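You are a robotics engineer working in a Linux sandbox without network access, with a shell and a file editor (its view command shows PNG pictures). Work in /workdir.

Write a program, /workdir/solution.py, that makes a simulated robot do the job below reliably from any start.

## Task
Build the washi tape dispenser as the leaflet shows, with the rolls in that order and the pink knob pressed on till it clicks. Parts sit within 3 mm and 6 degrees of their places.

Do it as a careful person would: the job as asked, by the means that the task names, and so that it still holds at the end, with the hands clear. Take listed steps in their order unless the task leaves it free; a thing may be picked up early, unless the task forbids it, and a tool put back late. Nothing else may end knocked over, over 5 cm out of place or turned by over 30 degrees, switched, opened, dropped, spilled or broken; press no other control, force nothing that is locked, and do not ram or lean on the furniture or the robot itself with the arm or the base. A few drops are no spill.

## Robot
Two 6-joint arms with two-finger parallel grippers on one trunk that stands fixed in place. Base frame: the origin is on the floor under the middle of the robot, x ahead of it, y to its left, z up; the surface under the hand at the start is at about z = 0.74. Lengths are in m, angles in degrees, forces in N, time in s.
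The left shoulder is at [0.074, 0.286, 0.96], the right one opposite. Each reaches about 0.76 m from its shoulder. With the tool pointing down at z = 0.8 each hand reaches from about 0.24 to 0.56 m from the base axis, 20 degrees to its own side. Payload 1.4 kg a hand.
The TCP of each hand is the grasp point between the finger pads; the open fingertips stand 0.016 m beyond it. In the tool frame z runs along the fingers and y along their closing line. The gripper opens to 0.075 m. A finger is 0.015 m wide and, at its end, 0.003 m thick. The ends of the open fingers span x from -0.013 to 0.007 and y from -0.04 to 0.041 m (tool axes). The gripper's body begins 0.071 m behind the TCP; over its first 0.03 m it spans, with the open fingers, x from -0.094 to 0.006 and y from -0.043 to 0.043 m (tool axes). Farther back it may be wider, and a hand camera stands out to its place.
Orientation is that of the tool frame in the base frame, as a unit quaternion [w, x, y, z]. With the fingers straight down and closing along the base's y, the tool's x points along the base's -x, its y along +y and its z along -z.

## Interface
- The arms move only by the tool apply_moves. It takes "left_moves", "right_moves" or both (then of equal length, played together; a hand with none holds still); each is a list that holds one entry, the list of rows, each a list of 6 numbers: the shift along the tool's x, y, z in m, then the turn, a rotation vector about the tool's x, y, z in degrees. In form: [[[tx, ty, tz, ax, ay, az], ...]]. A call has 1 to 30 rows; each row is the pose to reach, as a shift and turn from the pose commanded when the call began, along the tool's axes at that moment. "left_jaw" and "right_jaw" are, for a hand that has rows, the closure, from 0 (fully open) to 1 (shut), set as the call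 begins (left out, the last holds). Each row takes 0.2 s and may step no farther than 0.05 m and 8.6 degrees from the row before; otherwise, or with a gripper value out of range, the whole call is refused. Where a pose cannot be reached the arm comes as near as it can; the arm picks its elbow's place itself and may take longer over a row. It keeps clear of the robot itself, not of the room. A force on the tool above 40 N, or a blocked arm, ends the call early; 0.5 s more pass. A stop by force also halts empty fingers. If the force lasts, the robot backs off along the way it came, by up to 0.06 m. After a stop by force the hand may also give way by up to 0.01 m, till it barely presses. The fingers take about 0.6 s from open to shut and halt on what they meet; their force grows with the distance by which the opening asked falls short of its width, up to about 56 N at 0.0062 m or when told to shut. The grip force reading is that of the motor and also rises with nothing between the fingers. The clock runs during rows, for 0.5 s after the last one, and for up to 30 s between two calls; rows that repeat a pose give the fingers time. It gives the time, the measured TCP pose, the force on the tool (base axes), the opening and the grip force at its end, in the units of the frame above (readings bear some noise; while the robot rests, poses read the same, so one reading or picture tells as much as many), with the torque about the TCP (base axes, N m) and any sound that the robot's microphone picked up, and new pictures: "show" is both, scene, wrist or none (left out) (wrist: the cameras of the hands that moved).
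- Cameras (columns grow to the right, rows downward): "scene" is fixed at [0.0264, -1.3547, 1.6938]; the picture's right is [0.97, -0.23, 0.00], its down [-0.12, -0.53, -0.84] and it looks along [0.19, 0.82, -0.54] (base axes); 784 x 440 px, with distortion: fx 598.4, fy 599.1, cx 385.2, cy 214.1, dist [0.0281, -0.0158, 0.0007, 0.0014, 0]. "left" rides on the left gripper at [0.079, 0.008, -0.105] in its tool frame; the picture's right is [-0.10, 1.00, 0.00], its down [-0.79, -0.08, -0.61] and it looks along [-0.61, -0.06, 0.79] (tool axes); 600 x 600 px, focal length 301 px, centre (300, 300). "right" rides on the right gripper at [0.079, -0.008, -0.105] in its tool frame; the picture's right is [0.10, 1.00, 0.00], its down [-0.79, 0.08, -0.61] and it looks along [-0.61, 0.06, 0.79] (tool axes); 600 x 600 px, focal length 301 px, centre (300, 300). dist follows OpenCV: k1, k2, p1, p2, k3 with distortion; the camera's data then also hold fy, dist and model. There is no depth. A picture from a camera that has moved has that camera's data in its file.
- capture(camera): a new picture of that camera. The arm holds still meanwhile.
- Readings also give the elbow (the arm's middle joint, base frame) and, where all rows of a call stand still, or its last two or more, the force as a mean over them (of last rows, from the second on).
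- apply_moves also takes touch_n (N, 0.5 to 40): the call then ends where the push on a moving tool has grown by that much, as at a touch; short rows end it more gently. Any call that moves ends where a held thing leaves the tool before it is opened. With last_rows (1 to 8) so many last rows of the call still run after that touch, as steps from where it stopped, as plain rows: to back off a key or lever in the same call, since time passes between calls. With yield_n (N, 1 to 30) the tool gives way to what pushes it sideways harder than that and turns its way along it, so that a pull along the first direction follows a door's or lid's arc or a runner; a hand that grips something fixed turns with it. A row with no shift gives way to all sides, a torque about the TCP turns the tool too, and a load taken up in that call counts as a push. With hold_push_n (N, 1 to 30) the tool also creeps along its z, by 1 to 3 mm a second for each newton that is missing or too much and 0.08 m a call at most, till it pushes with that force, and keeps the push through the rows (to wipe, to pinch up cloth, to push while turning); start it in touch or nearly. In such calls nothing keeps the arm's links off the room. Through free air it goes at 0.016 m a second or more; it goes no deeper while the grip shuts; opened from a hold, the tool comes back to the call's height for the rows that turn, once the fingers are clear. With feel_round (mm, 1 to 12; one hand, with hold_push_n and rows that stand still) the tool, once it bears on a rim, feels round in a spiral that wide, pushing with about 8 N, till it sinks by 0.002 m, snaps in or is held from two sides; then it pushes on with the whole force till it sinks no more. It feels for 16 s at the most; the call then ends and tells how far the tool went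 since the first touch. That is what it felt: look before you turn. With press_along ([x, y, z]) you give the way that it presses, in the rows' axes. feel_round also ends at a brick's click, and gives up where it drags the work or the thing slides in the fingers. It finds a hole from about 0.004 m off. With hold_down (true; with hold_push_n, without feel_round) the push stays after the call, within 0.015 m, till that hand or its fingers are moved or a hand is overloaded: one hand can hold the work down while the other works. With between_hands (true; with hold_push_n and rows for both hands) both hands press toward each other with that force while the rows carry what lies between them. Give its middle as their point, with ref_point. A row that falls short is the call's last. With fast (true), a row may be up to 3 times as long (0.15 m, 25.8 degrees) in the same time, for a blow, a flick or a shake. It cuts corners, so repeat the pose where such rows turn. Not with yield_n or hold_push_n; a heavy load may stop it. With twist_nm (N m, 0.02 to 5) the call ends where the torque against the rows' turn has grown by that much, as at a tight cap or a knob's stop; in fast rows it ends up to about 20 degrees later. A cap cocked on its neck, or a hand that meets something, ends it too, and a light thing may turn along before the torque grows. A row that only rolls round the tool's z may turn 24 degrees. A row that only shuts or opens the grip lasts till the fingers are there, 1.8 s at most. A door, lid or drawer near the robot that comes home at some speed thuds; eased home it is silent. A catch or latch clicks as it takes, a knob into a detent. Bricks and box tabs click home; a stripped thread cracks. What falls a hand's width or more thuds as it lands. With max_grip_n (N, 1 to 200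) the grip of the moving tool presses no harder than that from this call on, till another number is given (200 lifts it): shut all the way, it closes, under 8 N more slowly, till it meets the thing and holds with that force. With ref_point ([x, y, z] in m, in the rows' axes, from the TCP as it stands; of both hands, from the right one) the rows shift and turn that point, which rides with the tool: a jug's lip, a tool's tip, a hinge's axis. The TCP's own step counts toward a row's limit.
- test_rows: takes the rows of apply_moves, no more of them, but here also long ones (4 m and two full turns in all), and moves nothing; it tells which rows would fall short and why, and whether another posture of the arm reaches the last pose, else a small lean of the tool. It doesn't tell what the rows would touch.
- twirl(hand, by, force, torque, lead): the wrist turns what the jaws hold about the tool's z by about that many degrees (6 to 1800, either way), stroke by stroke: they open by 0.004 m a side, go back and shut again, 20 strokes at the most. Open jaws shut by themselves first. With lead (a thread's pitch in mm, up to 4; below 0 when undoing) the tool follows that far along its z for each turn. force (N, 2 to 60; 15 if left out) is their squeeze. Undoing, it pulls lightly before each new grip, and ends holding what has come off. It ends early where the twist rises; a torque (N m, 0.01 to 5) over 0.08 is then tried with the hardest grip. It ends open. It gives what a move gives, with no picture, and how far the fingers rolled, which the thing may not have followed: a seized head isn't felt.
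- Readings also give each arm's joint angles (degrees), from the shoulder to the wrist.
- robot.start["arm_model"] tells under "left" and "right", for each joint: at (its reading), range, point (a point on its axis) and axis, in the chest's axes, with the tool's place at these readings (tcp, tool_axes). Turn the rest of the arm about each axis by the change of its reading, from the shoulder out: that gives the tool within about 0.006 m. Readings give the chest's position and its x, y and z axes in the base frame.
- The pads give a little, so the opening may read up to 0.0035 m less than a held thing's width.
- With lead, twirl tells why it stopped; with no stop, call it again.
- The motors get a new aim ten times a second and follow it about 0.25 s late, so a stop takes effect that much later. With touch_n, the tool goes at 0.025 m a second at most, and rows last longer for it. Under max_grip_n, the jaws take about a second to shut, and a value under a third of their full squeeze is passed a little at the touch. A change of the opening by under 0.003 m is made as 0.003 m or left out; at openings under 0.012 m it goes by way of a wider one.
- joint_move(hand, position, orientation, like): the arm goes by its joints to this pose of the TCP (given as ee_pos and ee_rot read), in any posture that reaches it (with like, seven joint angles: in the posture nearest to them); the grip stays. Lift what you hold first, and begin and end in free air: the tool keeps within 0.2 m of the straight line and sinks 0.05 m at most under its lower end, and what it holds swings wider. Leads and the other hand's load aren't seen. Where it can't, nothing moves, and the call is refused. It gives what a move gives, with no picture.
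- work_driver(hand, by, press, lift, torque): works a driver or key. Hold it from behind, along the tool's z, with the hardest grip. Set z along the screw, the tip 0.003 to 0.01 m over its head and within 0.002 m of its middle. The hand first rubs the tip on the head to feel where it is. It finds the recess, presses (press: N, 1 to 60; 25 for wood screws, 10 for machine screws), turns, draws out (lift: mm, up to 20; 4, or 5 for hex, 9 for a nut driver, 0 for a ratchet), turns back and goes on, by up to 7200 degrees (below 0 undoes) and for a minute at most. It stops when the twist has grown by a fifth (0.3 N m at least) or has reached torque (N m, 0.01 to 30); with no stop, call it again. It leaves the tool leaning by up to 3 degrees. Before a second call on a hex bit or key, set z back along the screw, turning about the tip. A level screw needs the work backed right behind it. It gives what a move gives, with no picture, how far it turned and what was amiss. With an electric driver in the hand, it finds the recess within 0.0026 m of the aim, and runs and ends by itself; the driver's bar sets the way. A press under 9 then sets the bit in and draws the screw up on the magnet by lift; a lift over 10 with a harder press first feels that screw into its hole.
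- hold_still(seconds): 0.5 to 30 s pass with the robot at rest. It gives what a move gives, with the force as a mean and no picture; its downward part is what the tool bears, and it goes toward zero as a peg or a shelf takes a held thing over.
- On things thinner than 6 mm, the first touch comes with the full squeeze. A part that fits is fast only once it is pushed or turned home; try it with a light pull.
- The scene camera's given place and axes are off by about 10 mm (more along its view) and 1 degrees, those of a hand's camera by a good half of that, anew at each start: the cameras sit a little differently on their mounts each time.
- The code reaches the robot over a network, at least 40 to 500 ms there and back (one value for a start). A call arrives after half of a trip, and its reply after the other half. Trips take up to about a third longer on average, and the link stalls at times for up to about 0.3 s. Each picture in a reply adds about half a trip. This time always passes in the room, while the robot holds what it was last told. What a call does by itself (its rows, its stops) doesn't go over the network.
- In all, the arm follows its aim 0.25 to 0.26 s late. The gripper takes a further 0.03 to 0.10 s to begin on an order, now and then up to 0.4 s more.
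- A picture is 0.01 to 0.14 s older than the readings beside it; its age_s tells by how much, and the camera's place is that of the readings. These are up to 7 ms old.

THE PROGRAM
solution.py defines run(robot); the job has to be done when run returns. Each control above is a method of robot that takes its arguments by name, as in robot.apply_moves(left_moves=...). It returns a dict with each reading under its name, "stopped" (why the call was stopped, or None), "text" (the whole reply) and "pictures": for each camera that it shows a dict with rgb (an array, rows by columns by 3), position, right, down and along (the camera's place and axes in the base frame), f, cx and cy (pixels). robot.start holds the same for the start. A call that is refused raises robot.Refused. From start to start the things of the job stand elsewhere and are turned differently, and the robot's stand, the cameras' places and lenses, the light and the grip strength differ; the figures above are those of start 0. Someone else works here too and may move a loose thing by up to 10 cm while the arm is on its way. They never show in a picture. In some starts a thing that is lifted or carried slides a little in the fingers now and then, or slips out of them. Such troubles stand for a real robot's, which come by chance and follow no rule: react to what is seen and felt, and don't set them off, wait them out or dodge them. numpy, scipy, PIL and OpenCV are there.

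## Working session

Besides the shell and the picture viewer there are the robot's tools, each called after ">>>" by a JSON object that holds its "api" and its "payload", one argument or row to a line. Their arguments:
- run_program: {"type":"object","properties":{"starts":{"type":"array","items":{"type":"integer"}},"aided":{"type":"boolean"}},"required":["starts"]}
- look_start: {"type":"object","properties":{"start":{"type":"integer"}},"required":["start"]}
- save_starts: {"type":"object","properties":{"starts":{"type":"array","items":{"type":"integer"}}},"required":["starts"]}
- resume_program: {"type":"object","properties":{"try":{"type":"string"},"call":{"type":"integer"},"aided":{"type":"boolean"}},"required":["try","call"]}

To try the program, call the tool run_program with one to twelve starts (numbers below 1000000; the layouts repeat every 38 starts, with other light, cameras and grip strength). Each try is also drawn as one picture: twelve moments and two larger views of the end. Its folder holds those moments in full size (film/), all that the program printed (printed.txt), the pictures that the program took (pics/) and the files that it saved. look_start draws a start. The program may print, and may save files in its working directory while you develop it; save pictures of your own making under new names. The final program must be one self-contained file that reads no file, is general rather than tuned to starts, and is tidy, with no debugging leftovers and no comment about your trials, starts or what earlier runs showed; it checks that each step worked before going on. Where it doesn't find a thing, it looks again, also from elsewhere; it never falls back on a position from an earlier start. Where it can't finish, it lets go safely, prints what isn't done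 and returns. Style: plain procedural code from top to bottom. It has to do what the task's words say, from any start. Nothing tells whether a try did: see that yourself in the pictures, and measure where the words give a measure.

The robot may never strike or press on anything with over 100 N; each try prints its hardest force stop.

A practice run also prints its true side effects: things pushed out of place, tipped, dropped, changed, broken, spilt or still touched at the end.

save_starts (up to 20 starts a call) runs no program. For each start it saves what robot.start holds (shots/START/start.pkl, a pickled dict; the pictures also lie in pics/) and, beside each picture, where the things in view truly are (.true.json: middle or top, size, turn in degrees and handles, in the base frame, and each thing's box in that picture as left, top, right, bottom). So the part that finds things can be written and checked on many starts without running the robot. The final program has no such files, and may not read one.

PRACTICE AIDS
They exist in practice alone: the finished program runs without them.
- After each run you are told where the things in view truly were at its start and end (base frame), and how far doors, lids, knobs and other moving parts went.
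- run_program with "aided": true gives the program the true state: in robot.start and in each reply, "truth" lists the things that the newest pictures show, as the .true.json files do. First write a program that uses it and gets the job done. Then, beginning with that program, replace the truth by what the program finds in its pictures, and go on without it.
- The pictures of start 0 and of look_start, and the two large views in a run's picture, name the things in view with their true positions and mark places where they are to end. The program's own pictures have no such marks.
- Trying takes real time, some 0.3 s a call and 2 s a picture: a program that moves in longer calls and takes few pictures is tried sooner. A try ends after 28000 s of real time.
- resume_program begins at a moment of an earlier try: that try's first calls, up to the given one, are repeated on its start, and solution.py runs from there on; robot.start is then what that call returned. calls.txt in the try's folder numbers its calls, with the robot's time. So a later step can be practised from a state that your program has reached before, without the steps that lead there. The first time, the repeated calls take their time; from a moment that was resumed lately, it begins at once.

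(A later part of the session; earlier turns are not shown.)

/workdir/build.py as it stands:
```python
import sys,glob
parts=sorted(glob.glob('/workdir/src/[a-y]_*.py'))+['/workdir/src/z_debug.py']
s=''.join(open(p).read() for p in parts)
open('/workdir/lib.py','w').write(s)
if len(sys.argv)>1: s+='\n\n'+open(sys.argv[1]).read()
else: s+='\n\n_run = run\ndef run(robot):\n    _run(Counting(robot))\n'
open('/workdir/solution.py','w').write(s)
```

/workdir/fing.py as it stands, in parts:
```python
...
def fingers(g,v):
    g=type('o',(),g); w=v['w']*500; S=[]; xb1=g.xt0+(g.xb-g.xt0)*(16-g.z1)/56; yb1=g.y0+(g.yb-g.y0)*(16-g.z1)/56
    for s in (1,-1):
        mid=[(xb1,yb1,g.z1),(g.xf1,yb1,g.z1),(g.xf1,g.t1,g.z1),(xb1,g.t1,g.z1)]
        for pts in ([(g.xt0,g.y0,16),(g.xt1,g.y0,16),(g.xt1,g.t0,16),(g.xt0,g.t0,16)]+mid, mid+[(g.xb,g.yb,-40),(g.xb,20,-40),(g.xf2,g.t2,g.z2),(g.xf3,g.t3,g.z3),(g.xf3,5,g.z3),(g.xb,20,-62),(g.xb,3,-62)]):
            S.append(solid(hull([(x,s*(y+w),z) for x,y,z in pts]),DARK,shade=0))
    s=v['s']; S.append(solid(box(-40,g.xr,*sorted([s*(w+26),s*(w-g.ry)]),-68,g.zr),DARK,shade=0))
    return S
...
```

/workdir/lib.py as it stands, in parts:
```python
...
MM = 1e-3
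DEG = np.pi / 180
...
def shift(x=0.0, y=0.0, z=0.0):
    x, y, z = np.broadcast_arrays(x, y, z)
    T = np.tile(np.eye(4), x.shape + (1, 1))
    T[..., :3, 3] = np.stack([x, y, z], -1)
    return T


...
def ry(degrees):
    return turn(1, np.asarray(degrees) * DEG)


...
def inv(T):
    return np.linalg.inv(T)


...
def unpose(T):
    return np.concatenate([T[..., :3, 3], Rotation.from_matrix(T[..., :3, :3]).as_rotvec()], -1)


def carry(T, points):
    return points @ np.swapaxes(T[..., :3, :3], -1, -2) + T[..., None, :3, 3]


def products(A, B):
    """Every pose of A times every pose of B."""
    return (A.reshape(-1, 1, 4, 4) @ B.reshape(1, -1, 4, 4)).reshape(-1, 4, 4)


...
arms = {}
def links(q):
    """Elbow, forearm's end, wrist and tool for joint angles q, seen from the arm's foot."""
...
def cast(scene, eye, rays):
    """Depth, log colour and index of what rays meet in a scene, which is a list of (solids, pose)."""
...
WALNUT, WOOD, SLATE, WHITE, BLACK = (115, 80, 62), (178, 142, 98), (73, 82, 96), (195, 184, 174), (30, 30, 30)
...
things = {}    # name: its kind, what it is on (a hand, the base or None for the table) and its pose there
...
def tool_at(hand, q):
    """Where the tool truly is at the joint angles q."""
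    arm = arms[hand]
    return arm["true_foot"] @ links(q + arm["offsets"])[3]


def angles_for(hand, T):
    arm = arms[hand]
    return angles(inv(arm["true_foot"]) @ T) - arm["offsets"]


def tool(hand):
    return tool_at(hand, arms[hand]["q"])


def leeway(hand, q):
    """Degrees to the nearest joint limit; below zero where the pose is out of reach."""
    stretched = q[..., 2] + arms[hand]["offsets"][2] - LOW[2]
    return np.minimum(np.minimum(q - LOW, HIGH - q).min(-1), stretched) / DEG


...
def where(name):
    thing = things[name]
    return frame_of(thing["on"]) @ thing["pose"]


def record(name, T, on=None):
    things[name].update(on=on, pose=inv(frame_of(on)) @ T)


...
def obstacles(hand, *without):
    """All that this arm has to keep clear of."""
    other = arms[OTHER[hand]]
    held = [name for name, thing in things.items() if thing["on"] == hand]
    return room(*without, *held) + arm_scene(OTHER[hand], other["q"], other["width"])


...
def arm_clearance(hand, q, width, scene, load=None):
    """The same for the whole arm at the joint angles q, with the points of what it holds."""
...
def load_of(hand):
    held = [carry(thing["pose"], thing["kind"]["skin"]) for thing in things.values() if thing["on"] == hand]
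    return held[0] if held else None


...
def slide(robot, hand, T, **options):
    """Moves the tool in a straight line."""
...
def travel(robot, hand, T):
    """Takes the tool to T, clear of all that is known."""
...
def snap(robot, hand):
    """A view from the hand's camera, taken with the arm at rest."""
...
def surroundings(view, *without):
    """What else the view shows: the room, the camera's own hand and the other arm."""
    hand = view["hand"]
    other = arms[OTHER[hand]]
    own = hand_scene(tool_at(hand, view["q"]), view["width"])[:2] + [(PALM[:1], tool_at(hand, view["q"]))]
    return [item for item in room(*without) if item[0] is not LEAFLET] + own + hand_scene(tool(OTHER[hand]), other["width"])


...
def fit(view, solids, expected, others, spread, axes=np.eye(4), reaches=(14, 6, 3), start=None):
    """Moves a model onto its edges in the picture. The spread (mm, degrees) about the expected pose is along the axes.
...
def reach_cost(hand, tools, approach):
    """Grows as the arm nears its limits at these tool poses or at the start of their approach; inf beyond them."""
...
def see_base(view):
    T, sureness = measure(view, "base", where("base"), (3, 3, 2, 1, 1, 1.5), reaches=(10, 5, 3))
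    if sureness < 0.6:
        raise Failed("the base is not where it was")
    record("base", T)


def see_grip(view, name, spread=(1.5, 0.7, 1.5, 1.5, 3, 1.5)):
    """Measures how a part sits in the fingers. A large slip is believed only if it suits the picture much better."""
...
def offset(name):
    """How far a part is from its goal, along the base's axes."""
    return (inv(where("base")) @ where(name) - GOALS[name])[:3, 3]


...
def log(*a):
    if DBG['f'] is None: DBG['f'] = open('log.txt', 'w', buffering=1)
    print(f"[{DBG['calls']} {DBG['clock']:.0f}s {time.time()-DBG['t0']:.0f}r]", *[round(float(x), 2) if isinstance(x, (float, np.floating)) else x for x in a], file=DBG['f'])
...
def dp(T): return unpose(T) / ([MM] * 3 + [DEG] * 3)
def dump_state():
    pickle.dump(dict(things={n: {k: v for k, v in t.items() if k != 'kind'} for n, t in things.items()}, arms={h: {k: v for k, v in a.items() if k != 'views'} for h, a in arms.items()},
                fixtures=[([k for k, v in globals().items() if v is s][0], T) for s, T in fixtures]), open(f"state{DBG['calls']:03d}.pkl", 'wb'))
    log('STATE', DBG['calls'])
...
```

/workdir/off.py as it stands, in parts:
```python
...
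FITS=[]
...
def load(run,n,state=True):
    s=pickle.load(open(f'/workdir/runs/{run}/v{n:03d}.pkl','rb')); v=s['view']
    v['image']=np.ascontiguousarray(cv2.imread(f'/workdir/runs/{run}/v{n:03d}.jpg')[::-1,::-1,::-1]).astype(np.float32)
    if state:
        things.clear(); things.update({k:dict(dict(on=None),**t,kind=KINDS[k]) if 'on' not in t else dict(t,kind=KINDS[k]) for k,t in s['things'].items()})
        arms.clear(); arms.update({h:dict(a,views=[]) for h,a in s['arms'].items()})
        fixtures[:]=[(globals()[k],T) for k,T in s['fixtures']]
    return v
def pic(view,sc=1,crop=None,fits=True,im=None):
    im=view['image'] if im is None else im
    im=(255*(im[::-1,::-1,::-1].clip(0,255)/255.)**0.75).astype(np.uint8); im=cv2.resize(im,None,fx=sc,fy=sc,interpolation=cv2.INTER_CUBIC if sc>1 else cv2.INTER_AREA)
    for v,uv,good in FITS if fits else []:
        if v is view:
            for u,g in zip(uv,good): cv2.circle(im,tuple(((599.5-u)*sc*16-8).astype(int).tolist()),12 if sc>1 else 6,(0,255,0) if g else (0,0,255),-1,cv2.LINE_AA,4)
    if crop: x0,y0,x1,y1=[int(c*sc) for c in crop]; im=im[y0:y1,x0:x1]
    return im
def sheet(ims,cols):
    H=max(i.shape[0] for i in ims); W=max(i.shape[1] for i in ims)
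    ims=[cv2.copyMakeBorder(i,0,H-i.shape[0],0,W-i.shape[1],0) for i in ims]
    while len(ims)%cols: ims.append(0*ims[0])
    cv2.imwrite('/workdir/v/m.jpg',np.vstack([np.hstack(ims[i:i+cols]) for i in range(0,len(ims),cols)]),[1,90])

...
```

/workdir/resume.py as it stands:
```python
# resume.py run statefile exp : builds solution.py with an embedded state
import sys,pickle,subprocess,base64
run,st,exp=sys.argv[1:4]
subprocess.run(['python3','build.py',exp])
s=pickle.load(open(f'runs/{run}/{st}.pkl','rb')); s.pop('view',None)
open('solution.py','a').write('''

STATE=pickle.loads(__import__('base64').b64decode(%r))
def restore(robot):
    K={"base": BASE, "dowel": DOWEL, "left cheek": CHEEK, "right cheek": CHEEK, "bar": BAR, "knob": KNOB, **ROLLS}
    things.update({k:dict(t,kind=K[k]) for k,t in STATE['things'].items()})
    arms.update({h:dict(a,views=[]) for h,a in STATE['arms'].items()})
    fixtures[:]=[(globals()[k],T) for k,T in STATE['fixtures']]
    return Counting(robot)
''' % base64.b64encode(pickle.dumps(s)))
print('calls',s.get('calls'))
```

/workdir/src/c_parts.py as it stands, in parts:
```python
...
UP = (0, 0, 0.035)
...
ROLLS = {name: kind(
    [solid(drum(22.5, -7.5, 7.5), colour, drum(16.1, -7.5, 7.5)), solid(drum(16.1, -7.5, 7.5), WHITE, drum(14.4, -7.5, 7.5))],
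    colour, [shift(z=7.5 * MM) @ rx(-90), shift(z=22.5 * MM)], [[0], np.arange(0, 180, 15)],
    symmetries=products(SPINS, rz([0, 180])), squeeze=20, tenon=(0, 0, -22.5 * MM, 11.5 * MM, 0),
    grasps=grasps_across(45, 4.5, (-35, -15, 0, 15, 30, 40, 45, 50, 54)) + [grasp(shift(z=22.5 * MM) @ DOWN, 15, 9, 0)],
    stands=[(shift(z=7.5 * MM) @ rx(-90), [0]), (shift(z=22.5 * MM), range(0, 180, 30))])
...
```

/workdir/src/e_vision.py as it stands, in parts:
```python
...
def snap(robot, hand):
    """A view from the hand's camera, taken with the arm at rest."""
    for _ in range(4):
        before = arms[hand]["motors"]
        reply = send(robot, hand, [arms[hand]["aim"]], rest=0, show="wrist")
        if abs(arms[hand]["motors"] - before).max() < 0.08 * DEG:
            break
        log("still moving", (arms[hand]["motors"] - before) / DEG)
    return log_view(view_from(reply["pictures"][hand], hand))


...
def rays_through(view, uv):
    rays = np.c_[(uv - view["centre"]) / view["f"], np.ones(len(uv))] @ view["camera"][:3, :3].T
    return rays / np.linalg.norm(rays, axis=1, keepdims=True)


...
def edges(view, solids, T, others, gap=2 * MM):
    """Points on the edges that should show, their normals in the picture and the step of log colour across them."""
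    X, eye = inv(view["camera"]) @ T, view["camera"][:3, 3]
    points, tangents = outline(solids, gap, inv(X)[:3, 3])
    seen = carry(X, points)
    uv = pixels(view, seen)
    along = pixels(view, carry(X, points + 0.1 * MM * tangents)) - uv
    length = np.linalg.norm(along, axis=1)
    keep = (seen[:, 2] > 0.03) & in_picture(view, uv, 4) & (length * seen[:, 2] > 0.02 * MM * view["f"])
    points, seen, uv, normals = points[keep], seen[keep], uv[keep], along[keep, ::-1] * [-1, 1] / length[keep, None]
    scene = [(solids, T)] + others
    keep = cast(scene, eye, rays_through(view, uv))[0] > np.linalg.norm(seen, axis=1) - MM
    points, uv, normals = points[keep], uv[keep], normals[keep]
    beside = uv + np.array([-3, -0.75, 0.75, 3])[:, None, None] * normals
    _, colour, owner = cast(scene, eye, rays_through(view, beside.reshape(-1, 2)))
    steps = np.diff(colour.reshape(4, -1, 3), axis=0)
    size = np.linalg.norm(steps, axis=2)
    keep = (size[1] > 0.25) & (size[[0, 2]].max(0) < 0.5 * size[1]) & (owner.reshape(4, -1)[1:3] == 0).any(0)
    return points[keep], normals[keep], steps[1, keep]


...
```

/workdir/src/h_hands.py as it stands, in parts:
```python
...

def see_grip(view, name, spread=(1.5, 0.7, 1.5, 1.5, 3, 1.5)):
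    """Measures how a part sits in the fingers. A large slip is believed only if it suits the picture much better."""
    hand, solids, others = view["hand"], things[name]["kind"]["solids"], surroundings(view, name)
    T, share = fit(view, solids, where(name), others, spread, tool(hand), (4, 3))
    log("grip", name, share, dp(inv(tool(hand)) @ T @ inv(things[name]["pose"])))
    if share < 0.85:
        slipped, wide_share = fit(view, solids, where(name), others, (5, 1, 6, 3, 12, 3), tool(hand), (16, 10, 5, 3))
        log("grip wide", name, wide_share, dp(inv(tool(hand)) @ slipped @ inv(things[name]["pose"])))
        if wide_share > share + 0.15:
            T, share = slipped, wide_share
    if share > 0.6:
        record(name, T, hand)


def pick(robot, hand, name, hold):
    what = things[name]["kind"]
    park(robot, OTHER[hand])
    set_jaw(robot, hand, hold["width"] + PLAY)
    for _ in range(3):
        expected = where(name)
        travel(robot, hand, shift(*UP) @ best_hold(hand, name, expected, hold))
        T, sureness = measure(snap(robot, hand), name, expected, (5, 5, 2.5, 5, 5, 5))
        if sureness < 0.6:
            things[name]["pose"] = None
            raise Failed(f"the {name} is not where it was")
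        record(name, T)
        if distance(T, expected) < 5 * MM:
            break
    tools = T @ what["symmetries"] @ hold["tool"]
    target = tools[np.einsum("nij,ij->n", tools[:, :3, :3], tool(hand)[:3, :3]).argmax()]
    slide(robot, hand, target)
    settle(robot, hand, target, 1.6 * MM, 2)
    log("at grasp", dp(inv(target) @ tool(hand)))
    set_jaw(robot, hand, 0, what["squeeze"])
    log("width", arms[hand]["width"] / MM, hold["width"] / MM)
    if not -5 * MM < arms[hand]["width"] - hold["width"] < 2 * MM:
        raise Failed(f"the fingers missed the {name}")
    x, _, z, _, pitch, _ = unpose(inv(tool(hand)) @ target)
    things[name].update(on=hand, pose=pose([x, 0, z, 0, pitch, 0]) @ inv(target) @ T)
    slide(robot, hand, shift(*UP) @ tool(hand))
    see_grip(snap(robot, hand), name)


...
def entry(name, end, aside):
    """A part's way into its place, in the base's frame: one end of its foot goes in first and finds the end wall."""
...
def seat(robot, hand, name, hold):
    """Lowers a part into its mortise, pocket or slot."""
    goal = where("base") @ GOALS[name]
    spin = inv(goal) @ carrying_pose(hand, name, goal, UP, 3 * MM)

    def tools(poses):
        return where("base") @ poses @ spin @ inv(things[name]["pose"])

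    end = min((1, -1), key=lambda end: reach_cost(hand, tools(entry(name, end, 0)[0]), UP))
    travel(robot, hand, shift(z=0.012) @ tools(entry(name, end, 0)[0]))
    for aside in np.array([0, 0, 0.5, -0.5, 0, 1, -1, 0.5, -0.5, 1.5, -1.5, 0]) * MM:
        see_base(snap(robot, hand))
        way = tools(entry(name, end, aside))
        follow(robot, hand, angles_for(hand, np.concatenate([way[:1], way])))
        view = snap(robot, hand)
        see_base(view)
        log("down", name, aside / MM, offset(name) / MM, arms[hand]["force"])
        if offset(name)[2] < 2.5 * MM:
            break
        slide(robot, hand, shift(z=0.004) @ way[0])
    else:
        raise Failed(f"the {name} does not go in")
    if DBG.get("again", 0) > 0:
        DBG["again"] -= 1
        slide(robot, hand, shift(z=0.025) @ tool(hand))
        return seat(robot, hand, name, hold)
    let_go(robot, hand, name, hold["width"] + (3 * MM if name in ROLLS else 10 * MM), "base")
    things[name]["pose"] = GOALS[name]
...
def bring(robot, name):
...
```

View /workdir/v/m.jpg

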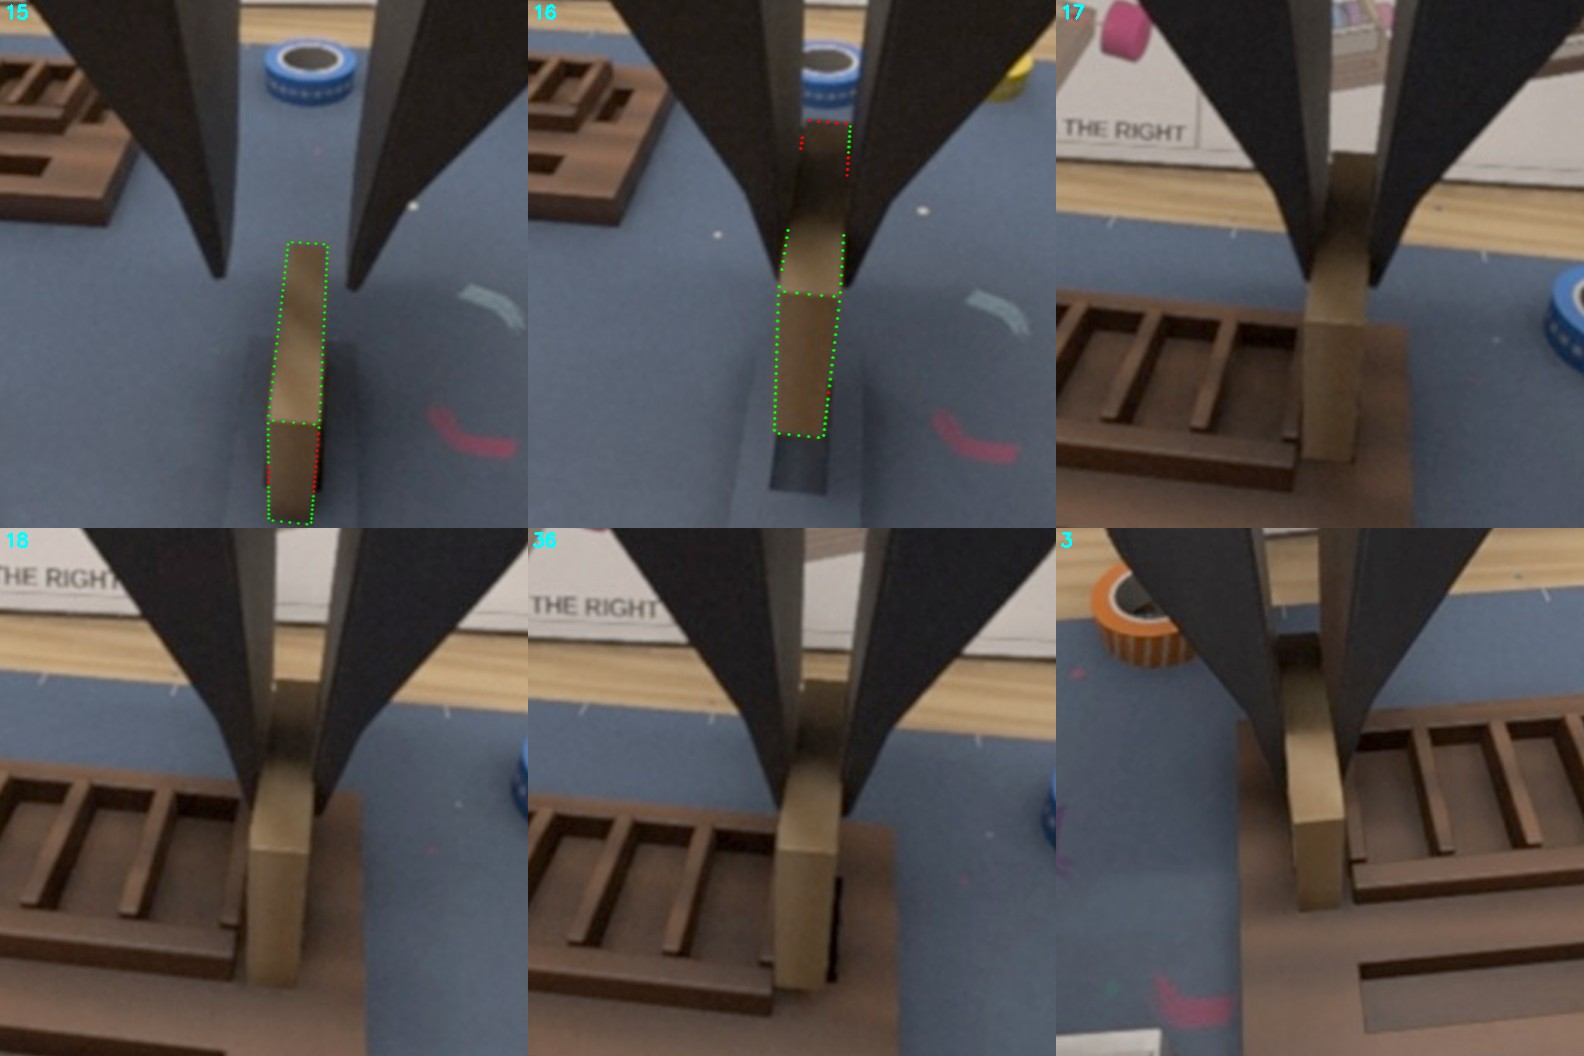

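```bash
cd /workdir && python3 build.py && cat > /tmp/g.py <<'E'
exec(open('/workdir/off.py').read())
VERB=True
ims=[]
for n,name in ((16,'right cheek'),(17,'right cheek'),(18,'right cheek'),(19,'right cheek'),(36,'right cheek'),(2,'left cheek'),(3,'left cheek'),(12,'left cheek')):
    v=load('018_start0',n); print('--',n)
    see_base(v); see_grip(v,name); print(offset(name)/MM)
    FITS[:]=FITS[-1:]
    ims.append(pic(v,2,(200,220,400,440)))
sheet(ims,4)
E
python3 /tmp/g.py
```

```text
-- 16
measure base 0.99 0.99 0.89 [-0.17 -0.43  0.04] [ 2.18 -1.98 -2.53]
grip right cheek 0.87 [-0.48  0.08  0.47 -0.75  0.52  0.11]
[-149.44  -97.64   34.56]
-- 17
measure base 0.98 0.93 0.94 [-0.01 -0.55  0.06] [ 1.56 -1.12 -0.6 ]
grip right cheek 0.42 [-0.06  0.18  0.16 -1.17  0.41  0.42]
grip wide right cheek 0.66 [ 3.21  0.11  5.13  2.63  2.11 -0.73]
[-7.6   0.75 21.44]
-- 18
measure base 0.99 0.91 0.92 [0.02 0.29 0.03] [-0.52 -0.47 -0.21]
grip right cheek 0.42 [ 0.56  0.11  1.06 -0.73 -1.32  0.02]
grip wide right cheek 0.7 [ 4.14  0.22  2.32  3.61  0.1  -2.27]
[-1.57 -0.37  2.5 ]
-- 19
measure base 0.99 0.92 0.92 [-0.02 -0.26 -0.01] [ 0.63 -0.15  0.06]
grip right cheek 0.46 [ 0.19  0.24 -0.04 -1.23  0.31  0.61]
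grip wide right cheek 0.62 [ 3.19  0.24  3.88 -2.31 -0.35  0.24]
[-6.17  2.13 16.6 ]
-- 36
measure base 0.99 0.91 0.93 [-0.01  0.59  0.09] [-0.82 -0.18 -1.49]
grip right cheek 0.38 [ 0.92  0.09  1.06  0.2  -1.67 -0.25]
grip wide right cheek 0.65 [ 2.29  0.34  2.16  3.57 -7.59 -2.43]
[ 3.88  2.17 15.  ]
-- 2
measure base 0.99 0.96 0.94 [ 0.07  0.12 -0.03] [-0.68  0.51 -0.38]
grip left cheek 0.56 [-0.01  0.01 -0.24 -0.03 -0.46  0.01]
grip wide left cheek 0.75 [ 0.23  0.06 -1.55 -2.06 -2.29  0.28]
[-2.72  0.82 32.97]
-- 3
measure base 0.98 0.92 0.89 [-0.08  0.31 -0.04] [-0.85  0.05  0.05]
grip left cheek 0.64 [ 0.01  0.08 -0.86  0.07 -1.78 -0.28]
grip wide left cheek 0.73 [ 1.19 -0.07 -2.22 -1.56 -0.64  1.51]
[ 0.34  0.14 -0.06]
-- 12
measure base 0.99 0.95 0.94 [ 0.08 -0.34  0.07] [ 1.02 -0.28  0.6 ]
grip left cheek 0.64 [ 0.23  0.25 -0.4   0.62 -0.01 -1.11]
grip wide left cheek 0.78 [ 1.87 -0.15 -0.11 -2.11  5.31  1.72]
[-4.12 -0.89 29.17]
```

View /workdir/v/m.jpg

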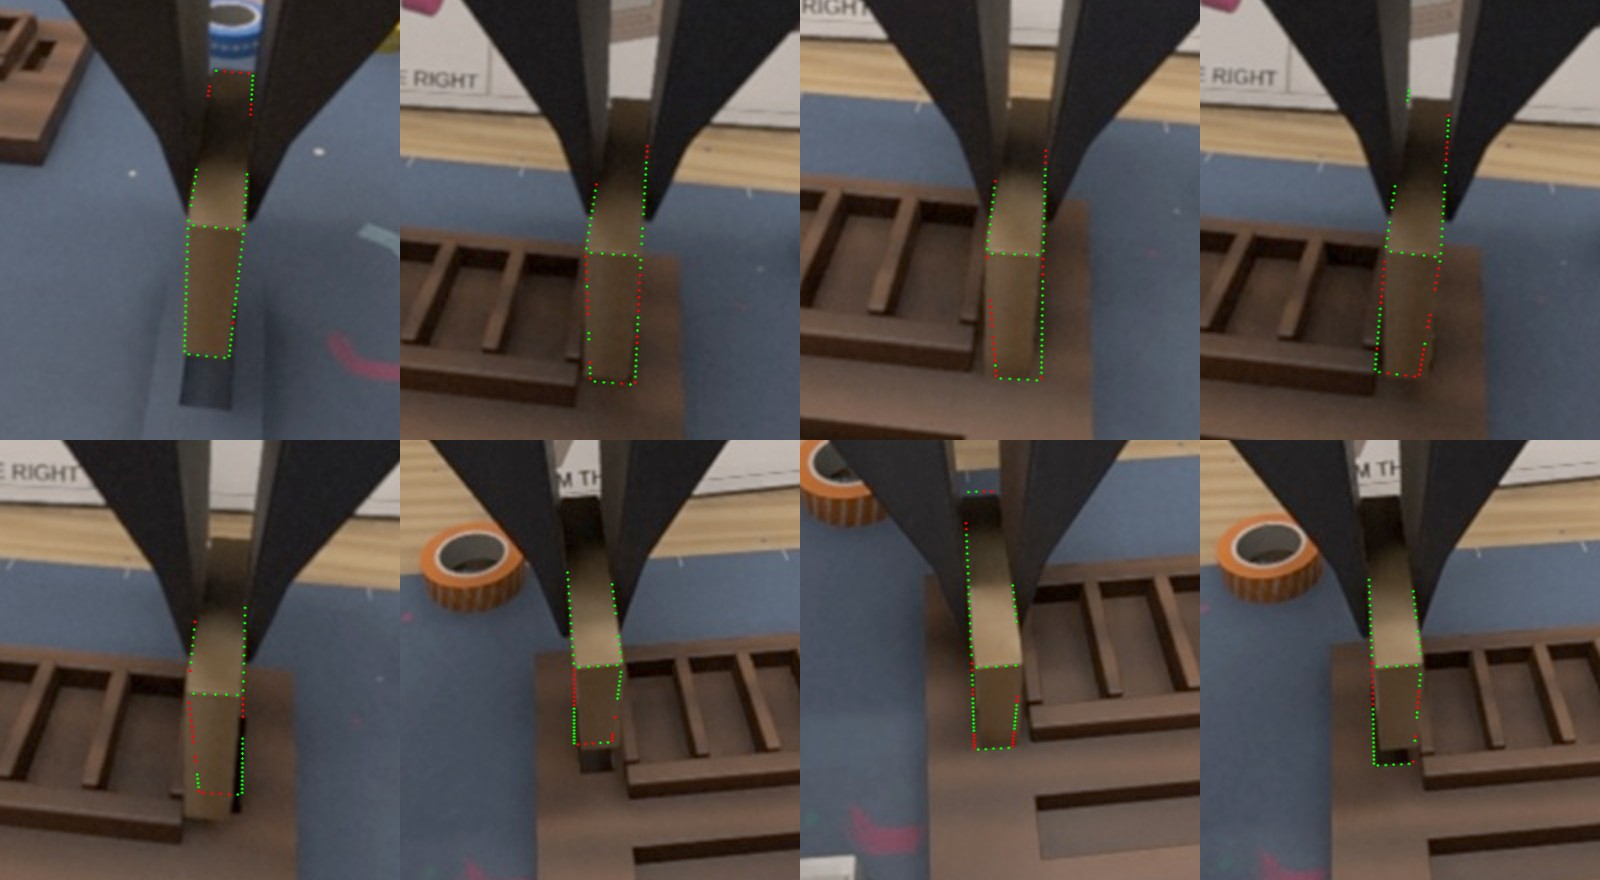

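```bash
cd /workdir && cat > /tmp/k.py <<'E'
exec(open('/workdir/off.py').read())
import glob
X=[];Y=[]
for f in sorted(glob.glob('runs/01[3-8]*/moves.txt')):
    for l in open(f):
        w=l.split(); a=np.array(w[2:],float)
        if len(a)<20: continue
        q=a[:6]*DEG; T=links(q)[3]
        J=np.array([np.r_[(links(q+1e-6*e)[3]-T)[:3,3],Rotation.from_matrix(links(q+1e-6*e)[3][:3,:3]@T[:3,:3].T).as_rotvec()]/1e-6 for e in np.eye(6)])
        X.append(a[6:12]*DEG); Y.append(-J@a[12:18])
X=np.array(X);Y=np.array(Y); print(len(X))
for j in range(6):
    k=abs(X[:,j])<5*DEG
    p=np.polyfit(X[k,j],Y[k,j],1); print(j,p,np.std(Y[k,j]-np.polyval(p,X[k,j])),np.std(Y[k,j]),abs(X[k,j]).max()/DEG)
E
python3 /tmp/k.py; tail -3 runs/018_start0/moves.txt
```

```text
324
0 [ 7.64 -0.  ] 0.2105398747250089 0.2120998606512115 0.68
1 [22.67  0.17] 0.6369761588309222 0.6911049051008581 2.86
2 [15.74  0.03] 0.42675612301967214 0.44272957593974105 2.13
3 [-3.36 -0.07] 0.2904230305819023 0.2916141769539765 2.88
4 [0.07 0.  ] 0.09026616891036837 0.09026691394406587 1.2
5 [-0.08  0.  ] 0.036854205484428 0.036856082135600474 1.48
134 right 34.42 46.36 77.71 44.77 -7.74 -32.04 -0.24 1.46 0.02 -0.33 0.52 0.33 0.4 0.6 2.4 -0.01 -0.11 0.01 431.25 -37.41 808.83 9.2 39.1
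135 right 34.45 46.37 77.75 44.73 -7.81 -32.11 -0.27 1.45 -0.03 -0.29 0.6 0.4 -0.7 -0.1 2.5 -0.01 -0.07 -0.01 431.28 -37.6 808.53 9.2 38.8
136 right 36.96 37.97 89.59 34.88 -12.92 -33.09 0.21 -0.53 0.25 -0.16 -0.39 -0.26 0.2 1.0 0.0 0.01 0.03 0.0 423.72 -38.22 823.6 9.2 38.8
```

```bash
cd /workdir && python3 - <<'E'
import re
p='src/e_vision.py'; s=open(p).read()
s=s.replace("< 0.08 * DEG:","< 0.4 * DEG:")
s=s.replace("""    _, colour, owner = cast(scene, eye, rays_through(view, beside.reshape(-1, 2)))
""","""    rays = rays_through(view, beside.reshape(-1, 2))
    depth, colour, owner = cast(scene, eye, rays)
    x, y, z = carry(inv(tool_at(view["hand"], view["q"])), eye + rays * np.minimum(depth, 1)[:, None]).T
    colour -= 1.3 * ((owner == 0) & (view["width"] < 0.02) & (abs(y) < 0.01) & (abs(x + 0.04) < 0.03) & (abs(z) < 0.025))[:, None]
""")
open(p,'w').write(s)
E
python3 build.py && python3 /tmp/g.py | grep grip
```

```text
grip right cheek 0.96 [-0.12  0.11 -0.33 -0.76  0.09 -0.01]
grip right cheek 0.33 [ 0.06  0.05  0.23 -1.02  0.49  0.77]
grip wide right cheek 0.65 [ 3.56  0.24  4.48  2.4   2.08 -1.23]
grip right cheek 0.28 [ 0.68 -0.01  1.05 -0.61 -1.55  0.33]
grip wide right cheek 0.68 [ 2.58  0.5   5.81  3.73  1.35 -3.09]
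grip right cheek 0.34 [ 0.17 -0.04  0.18 -1.16  0.01  1.47]
grip wide right cheek 0.67 [ 3.8  -0.03  4.11 -1.42  2.24  1.29]
grip right cheek 0.33 [ 0.75  0.13  0.24  0.25 -2.54 -0.51]
grip wide right cheek 0.64 [ 2.47  0.43  1.73  3.91 -7.82 -2.08]
grip left cheek 0.58 [ 0.05  0.    0.07 -0.06  0.28  0.02]
grip wide left cheek 0.74 [ 0.69 -0.03 -0.73 -2.07  0.75  0.89]
grip left cheek 0.67 [-0.    0.03  0.02 -0.05 -0.19 -0.15]
grip wide left cheek 0.75 [ 0.06 -0.12 -0.07 -1.59 -0.15  1.44]
grip left cheek 0.68 [ 0.15  0.26 -0.15  0.67  0.21 -1.16]
grip wide left cheek 0.69 [ 1.65 -0.13 -1.98 -2.23  1.46  1.25]
```

View /workdir/v/m.jpg

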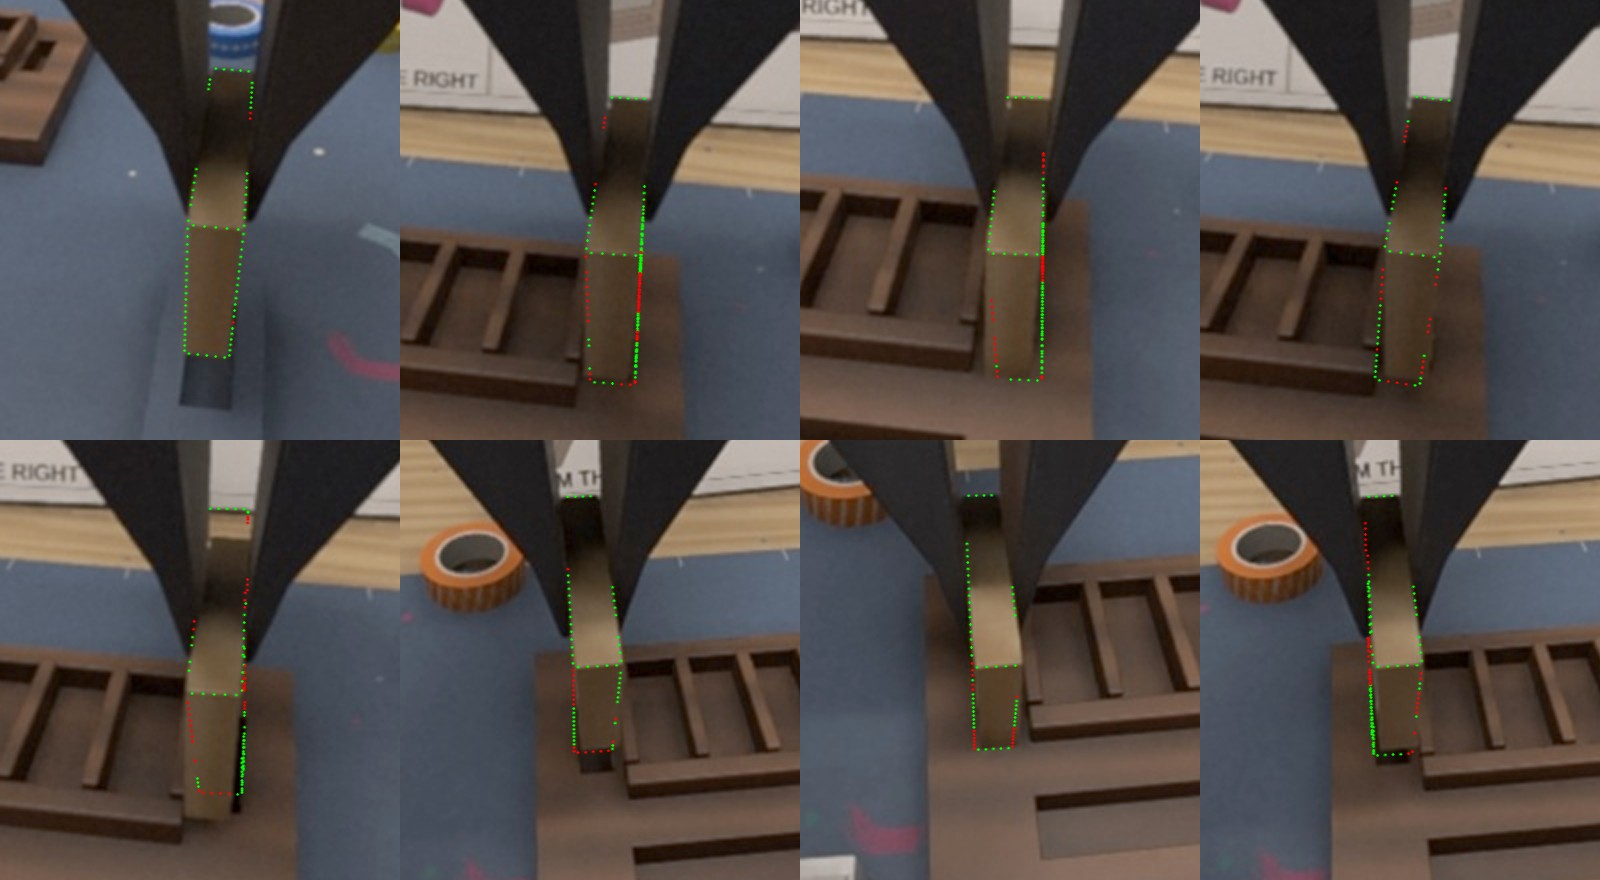

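```bash
cd /workdir && python3 - <<'E'
p='src/h_hands.py'; s=open(p).read()
a=s.index("def see_grip"); b=s.index("def pick")
s=s[:a]+'''def see_grip(view, name):
    """Measures how a part sits in the fingers. A large slip is believed only if it suits the picture better."""
    hand, solids, others = view["hand"], things[name]["kind"]["solids"], surroundings(view, name)
    T, share = fit(view, solids, where(name), others, (1.5, 0.7, 1.5, 1, 3, 1), tool(hand), (4, 3))
    log("grip", name, share, dp(inv(tool(hand)) @ T @ inv(things[name]["pose"])))
    if share < 0.9:
        slipped, wide_share = fit(view, solids, where(name), others, (6, 0.7, 6, 1, 12, 1), tool(hand), (22, 16, 10, 5, 3))
        log("grip wide", name, wide_share, dp(inv(tool(hand)) @ slipped @ inv(things[name]["pose"])))
        if wide_share > share + 0.08:
            T, share = slipped, wide_share
    if share > 0.6:
        record(name, T, hand)


def inspect(robot, hand, name, near):
    """Holds a part before the bare board, close to the pose near, and measures how it sits in the fingers."""
    arm, grip, scene = arms[hand], things[name]["pose"], obstacles(hand)
    steps = np.arange(-0.12, 0.121, 0.03)
    tools = products(shift(*np.meshgrid(steps, steps, (0, 0.03))).reshape(-1, 4, 4) @ near @ inv(grip), ry([0, 12]))
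    tools = tools[leeway(hand, angles_for(hand, tools)) > 1]
    tools = tools[arm_clearance(hand, angles_for(hand, tools), arm["width"], scene, load_of(hand)) > 0.012]
    sights = carry(inv(arm["mount"]) @ grip, 1.4 * things[name]["kind"]["inner"][:40])
    sights /= np.linalg.norm(sights, axis=1, keepdims=True)
    merits = []
    for T in tools:
        camera = T @ arm["mount"]
        bare = abs(cast(scene[2:], camera[:3, 3], sights @ camera[:3, :3].T)[1] - np.log(SLATE)).max(1) < 0.01
        merits.append(bare.mean() - np.linalg.norm(unpose(inv(T @ grip) @ near) * [2, 2, 2, 0.3, 0.3, 0.3]))
    if merits:
        travel(robot, hand, tools[np.argmax(merits)])
    see_grip(snap(robot, hand), name)


'''+s[b:]
s=s.replace('''    slide(robot, hand, shift(*UP) @ tool(hand))
    see_grip(snap(robot, hand), name)
''','''    slide(robot, hand, shift(*UP) @ tool(hand))
''')
a=s.index('    end = min((1, -1)'); b=s.index('        see_base(snap(robot, hand))\n        way')
s=s[:a]+'''    end = min((1, -1), key=lambda end: reach_cost(hand, tools(entry(name, end, 0)[0]), UP))
    for aside in np.array([0, 0, 0.5, -0.5, 0, 1, -1, 0.5, -0.5, 1.5, -1.5, 0]) * MM:
        inspect(robot, hand, name, shift(z=0.012) @ where("base") @ entry(name, end, 0)[0] @ spin)
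        travel(robot, hand, shift(z=0.008) @ tools(entry(name, end, 0)[0]))
'''+s[b:]
s=s.replace("slide(robot, hand, shift(z=0.004) @ way[0])","slide(robot, hand, shift(z=0.012) @ way[0])")
open(p,'w').write(s)
E
cat > exp/a.py <<'E'
def run(robot):
    robot=restore(robot)
    for name in ["left cheek","right cheek",*ROLLS]:
        try: bring(robot,name)
        except Failed as e: log("GAVE UP",name,e); return
        dump_state()
E
python3 resume.py 012_start0 state057 exp/a.py
```

```text
calls None
```

>>> {"api": "resume_program", "payload": {
  "try": "012_start0",
  "call": 57
}}

```text
start 0: the program ran to its end; ended at 521 s after 180 calls; force stops 0; side effects: none; picture: runs/019_start0/film.png
truly, at the start (base frame, m): dispenser cheek middle [0.29, 0.2, 0.773], turned -90.0 degrees; dispenser cheek middle [0.29, -0.14, 0.773], turned -90.0 degrees; patterned roll middle [0.322, -0.294, 0.753], turned 170.0 degrees; patterned roll middle [0.538, 0.149, 0.753], turned 106.0 degrees; patterned roll middle [0.514, -0.215, 0.753], turned -54.0 degrees; patterned roll middle [0.483, 0.283, 0.753], turned -63.0 degrees; patterned roll middle [0.497, -0.133, 0.753], turned -130.0 degrees; patterned roll middle [0.325, 0.295, 0.753], turned 110.0 degrees; dowel middle [0.263, 0.031, 0.767], turned 0.0 degrees; tear bar middle [0.382, 0.202, 0.762], turned 88.0 degrees; end knob middle [0.208, 0.025, 0.753], turned 154.0 degrees; taping board middle [0.38, 0.03, 0.751], turned -90.0 degrees; dispenser base middle [0.426, 0.03, 0.76], turned -90.0 degrees; tape dispenser leaflet middle [0.699, -0.06, 0.873], turned -86.0 degrees
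truly, at the end (base frame, m): dispenser cheek middle [0.44, 0.103, 0.777], turned -90.0 degrees; dispenser cheek middle [0.44, -0.043, 0.777], turned -90.0 degrees; patterned roll middle [0.44, 0.083, 0.784], turned -2.0 degrees; patterned roll middle [0.44, 0.062, 0.784], turned 1.0 degrees; patterned roll middle [0.44, 0.04, 0.784], turned -1.0 degrees; patterned roll middle [0.441, 0.019, 0.784], turned 0.0 degrees; patterned roll middle [0.352, -0.229, 0.753], turned -169.0 degrees; patterned roll middle [0.325, 0.295, 0.753], turned 110.0 degrees; dowel middle [0.263, 0.031, 0.767], turned 0.0 degrees; tear bar middle [0.382, 0.202, 0.762], turned 89.0 degrees; end knob middle [0.208, 0.025, 0.753], turned 154.0 degrees; taping board middle [0.38, 0.03, 0.751], turned -90.0 degrees; dispenser base middle [0.426, 0.03, 0.76], turned -90.0 degrees; tape dispenser leaflet middle [0.699, -0.06, 0.873], turned -86.0 degrees
```

```bash
cd /workdir && grep -v "measure base" runs/019_start0/log.txt | cut -c1-150
```

```text
[0 0s 1r] plan left cheek left 1 0.04 0.5 None
[4 129s 5r] VIEW 0 left
[4 129s 5r] measure left cheek 0.9 1.0 0.99 [-0.41  0.48 -0.07] [-1.65  0.7   1.7 ]
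[7 133s 7r] at grasp [-2.05  0.2  -0.38  0.2  -0.12 -0.22]
[8 136s 8r] width 9.5 10.0
[11 142s 13r] VIEW 1 left
[11 142s 13r] grip left cheek 0.96 [-1.24 -0.46 -0.73 -0.07 -0.26  0.52]
[13 145s 16r] VIEW 2 left
[15 151s 22r] VIEW 3 left
[15 151s 22r] down left cheek 0.0 [-0.1  -0.24 -1.04] [-1.3 -0.2  1.9]
[18 156s 25r] VIEW 4 left
[18 156s 25r] measure left cheek 0.79 1.0 0.98 [ 0.39 -0.38  0.26] [-0.26  0.23 -0.56]
[18 156s 25r] seated left cheek 0.79 [-0.25  0.23 -0.56  0.38 -0.38  0.27]
[18 156s 25r] STATE 18
[18 156s 25r] plan right cheek right 2 0.57 0.27 None
[22 165s 29r] VIEW 5 right
[22 165s 30r] measure right cheek 0.85 1.0 0.99 [-1.29 -0.02 -0.36] [ 0.18 -1.14  1.83]
[23 167s 30r] at grasp [ 1.25  0.28  0.27  0.11  0.16 -0.02]
[24 170s 32r] width 9.5 10.0
[27 176s 37r] VIEW 6 right
[27 176s 37r] grip right cheek 0.72 [-0.14  0.08  0.04 -0.52 -0.38  0.29]
[27 176s 37r] grip wide right cheek 0.71 [-0.16  0.07  0.06 -0.52 -0.38  0.34]
[29 179s 40r] VIEW 7 right
[31 186s 46r] VIEW 8 right
[31 186s 46r] down right cheek 0.0 [ 0.31 -0.21 -0.85] [1.  1.8 0.2]
[34 190s 49r] VIEW 9 right
[34 190s 49r] measure right cheek 0.67 1.0 0.97 [-0.48 -0.53  0.43] [-0.02 -0.28 -0.7 ]
[34 190s 49r] seated right cheek 0.67 [-0.02 -0.28 -0.7  -0.49 -0.52  0.43]
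[34 190s 49r] STATE 34
[34 190s 50r] plan red right 7 0.71 5.11 [ 400.  -180.   768.5    0.     0.     0. ]
[37 199s 54r] VIEW 10 right
[37 199s 54r] measure red 0.99 1.0 0.79 [-0.82 -0.09 -0.09] [0.47 0.32 2.03]
[38 201s 55r] at grasp [-0.93  0.01 -0.16  0.11 -0.01  0.1 ]
[39 204s 58r] width 44.3 45.0
[42 212s 64r] VIEW 11 right
[42 212s 64r] grip red 0.87 [-0.11  0.09 -0.43 -0.02  0.5   0.02]
[42 212s 64r] grip wide red 0.63 [ 0.02  0.1  -0.67 -0.02  0.61  0.03]
[43 214s 65r] set down [ 1.14 -0.08  0.14  0.02  0.09 -0.02]
[45 217s 67r] plan red left 9 0.26 1.32 None
[50 231s 73r] VIEW 12 left
[50 231s 73r] measure red 0.82 1.0 0.73 [-0.23 -0.06  0.48] [ 6.4   1.97 -0.7 ]
[52 234s 75r] VIEW 13 left
[52 234s 75r] measure red 0.9 1.0 0.6 [-0.2  -0.03 -0.35] [-1.58 -1.1   2.38]
[55 239s 77r] at grasp [ 1.29  1.33  1.33 -0.15  0.1   0.24]
[56 242s 80r] width 14.6 15.0
[59 249s 87r] VIEW 14 left
[59 249s 87r] grip red 0.98 [-0.61 -0.28  0.29  0.25 -0.01 -0.26]
[61 254s 93r] VIEW 15 left
[63 260s 100r] VIEW 16 left
[63 260s 101r] down red 0.0 [ 0.67  0.88 -0.37] [-0.7  0.2  3. ]
[66 264s 105r] VIEW 17 left
[66 264s 105r] measure red 0.93 1.0 0.7 [-1.49 -0.04 -0.63] [-0.37 -0.33 -0.91]
[66 264s 105r] seated red 0.93 [-0.38 -0.33 -0.91 -1.49 -0.02 -0.63]
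[66 264s 105r] STATE 66
[66 264s 106r] plan orange left 4 0.64 7.36 [ 400.  -120.   753.5  -90.    -0.    -0. ]
[69 271s 109r] VIEW 18 left
[69 271s 109r] measure orange 0.86 1.0 0.88 [1.1  0.54 0.02] [-0.68 -0.74  1.78]
[72 275s 112r] at grasp [-0.49 -0.71  0.58  0.19 -0.05  0.06]
[73 278s 113r] width 44.3 45.0
[76 285s 118r] VIEW 19 left
[76 285s 118r] grip orange 0.77 [-0.37 -0.34 -0.7  -0.09 -0.07  0.05]
[76 285s 118r] grip wide orange 0.75 [-0.27 -0.34 -0.95 -0.06  0.14  0.04]
[77 286s 119r] set down [-2.31 -1.35  0.47 -0.12  0.13 -0.19]
[79 289s 122r] plan orange right 7 0.56 3.45 [ 310.  -285.   768.5    0.     0.     0. ]
[83 303s 129r] VIEW 20 right
[83 303s 129r] measure orange 0.99 1.0 0.76 [ 0.5  -0.34  0.06] [-0.58  1.87  0.34]
[85 306s 131r] at grasp [ 0.74  0.83 -0.45 -0.16  0.38  0.01]
[86 309s 132r] width 44.0 45.0
[89 317s 139r] VIEW 21 right
[89 317s 139r] grip orange 0.58 [-0.17  0.33 -1.28 -0.11  3.17  0.13]
[89 317s 139r] grip wide orange 0.56 [ 0.1   0.21 -1.59 -0.19  3.15  0.23]
[90 319s 140r] set down [-0.12 -0.02  1.21  0.35  0.4  -0.26]
[92 322s 143r] plan orange right 9 0.03 0.1 None
[95 329s 147r] VIEW 22 right
[95 329s 147r] measure orange 0.94 1.0 0.65 [-1.16  0.01  0.11] [ 1.97 -1.11  1.05]
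[96 331s 148r] at grasp [ 0.57  0.62  0.65 -0.16 -0.14 -0.04]
[97 335s 151r] width 14.9 15.0
[101 342s 160r] VIEW 23 right
[101 342s 160r] grip orange 0.83 [-0.37 -0.02  1.52 -0.04  0.01  0.24]
[101 342s 160r] grip wide orange 0.81 [-0.63  0.    1.96 -0.05 -0.    0.2 ]
[103 348s 166r] VIEW 24 right
[105 354s 173r] VIEW 25 right
[105 354s 173r] down orange 0.0 [ 1.31 -1.38 13.33] [-0.8 -0.3  5.1]
[108 359s 179r] VIEW 26 right
[108 359s 179r] grip orange 0.57 [-0.08  0.04 -0.37  0.13  0.   -0.19]
[108 359s 179r] grip wide orange 0.87 [ 2.6   0.08  1.79  0.41 -1.75 -0.19]
[110 364s 184r] VIEW 27 right
[112 370s 190r] VIEW 28 right
[112 370s 190r] down orange 0.0 [-0.07  0.59 -0.88] [-0.4  0.3  2.7]
[115 375s 195r] VIEW 29 right
[115 375s 195r] measure orange 0.81 1.0 0.68 [-2.27  0.02  1.31] [-0.33 -0.38 -0.65]
[115 375s 195r] seated orange 0.81 [-0.34 -0.37 -0.65 -2.27  0.05  1.32]
[115 375s 195r] STATE 115
[115 375s 196r] plan yellow right 6 0.46 3.98 [ 280.  -285.   768.5    0.     0.     0. ]
[118 382s 199r] VIEW 30 right
[118 382s 199r] measure yellow 1.0 1.0 0.89 [-0.12  0.91 -0.1 ] [-0.32 -0.73  1.79]
[119 384s 200r] at grasp [ 0.56 -0.47 -0.84  0.27 -0.07 -0.16]
[120 387s 202r] width 44.0 45.0
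[123 394s 209r] VIEW 31 right
[123 394s 209r] grip yellow 0.97 [-0.09  0.14 -0.29 -0.02  0.49  0.02]
[124 396s 210r] set down [-2.21  1.84  1.5   0.48  0.61 -0.26]
[126 399s 213r] plan yellow right 9 0.03 0.09 None
[129 406s 216r] VIEW 32 right
[129 406s 216r] measure yellow 1.0 1.0 0.78 [-1.18  0.    0.15] [-1.63 -1.27 -0.3 ]
[131 409s 218r] at grasp [-0.03  0.6   0.3   0.08  0.12 -0.13]
[132 412s 220r] width 14.9 15.0
[135 418s 227r] VIEW 33 right
[135 418s 227r] grip yellow 0.93 [-1.45  0.13  0.8  -0.25  0.01  0.49]
[137 422s 232r] VIEW 34 right
[139 428s 241r] VIEW 35 right
[139 428s 241r] down yellow 0.0 [ 3.47 -0.68  2.09] [-2.  -0.8  1.6]
[142 433s 245r] VIEW 36 right
[142 433s 245r] measure yellow 0.91 1.0 0.57 [-1.93  0.    0.83] [-0.38 -0.61 -0.81]
[142 433s 245r] seated yellow 0.91 [-0.39 -0.61 -0.81 -1.93  0.03  0.84]
[142 433s 245r] STATE 142
[142 433s 246r] plan green left 7 0.82 3.61 [475.  225.  768.5   0.    0.    0. ]
[146 444s 254r] VIEW 37 left
[146 444s 254r] measure green 0.93 1.0 0.77 [-0.15  0.1   0.06] [-1.98 -0.68  1.63]
[147 446s 255r] at grasp [ 0.69 -0.54  1.11  0.14 -0.36  0.44]
[148 449s 258r] width 44.3 45.0
[151 457s 264r] VIEW 38 left
[151 457s 264r] grip green 0.63 [ 0.34 -0.3  -1.04  0.01  0.09 -0.02]
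[151 457s 264r] grip wide green 0.68 [ 0.75 -0.22 -1.64 -0.03  0.22  0.03]
[152 459s 266r] set down [ 1.66  0.01  0.23 -0.08 -0.04 -0.04]
[154 462s 268r] plan green left 9 0.02 0.07 None
[157 469s 272r] VIEW 39 left
[157 469s 272r] measure green 0.78 1.0 0.51 [0.14 0.01 0.05] [1.16 0.34 0.2 ]
[159 472s 274r] at grasp [ 0.25 -1.44 -0.08 -0.03 -0.19  0.17]
[160 476s 276r] width 14.9 15.0
[163 482s 281r] VIEW 40 left
[163 482s 281r] grip green 0.83 [ 1.79 -0.33 -0.59 -0.31  0.01  0.35]
[163 482s 281r] grip wide green 0.77 [ 1.57 -0.01 -4.41  0.24  0.01  0.34]
[165 486s 285r] VIEW 41 left
[167 492s 292r] VIEW 42 left
[167 492s 292r] down green 0.0 [ 0.75 -0.35 -1.13] [-0.2  0.   1.9]
[170 497s 296r] VIEW 43 left
[170 497s 296r] measure green 0.83 1.0 0.49 [-0.9  -0.   -0.49] [-0.08 -0.64 -0.6 ]
[170 497s 296r] seated green 0.83 [-0.1  -0.64 -0.59 -0.9   0.01 -0.48]
[170 497s 296r] STATE 170
[170 497s 297r] plan blue right 7 0.8 3.59 [ 280.  -240.   768.5    0.     0.    30. ]
[174 508s 303r] VIEW 44 right
[174 508s 303r] measure blue 1.0 1.0 0.8 [-0.72  0.25 -0.01] [ 0.35 -0.21  0.15]
[177 513s 306r] at grasp [ 1.    1.08 -0.4  -0.22 -0.16  0.06]
[178 516s 308r] width 44.3 45.0
[180 521s 312r] TEXT right ['stopped in row 12 (right hand): the held thing left the tool; the commanded pose is now the measured one']
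[180 521s 312r] GAVE UP blue stopped on the way: stopped in row 12 (right hand): the held thing left the tool; the commanded pose is now the measured 
```

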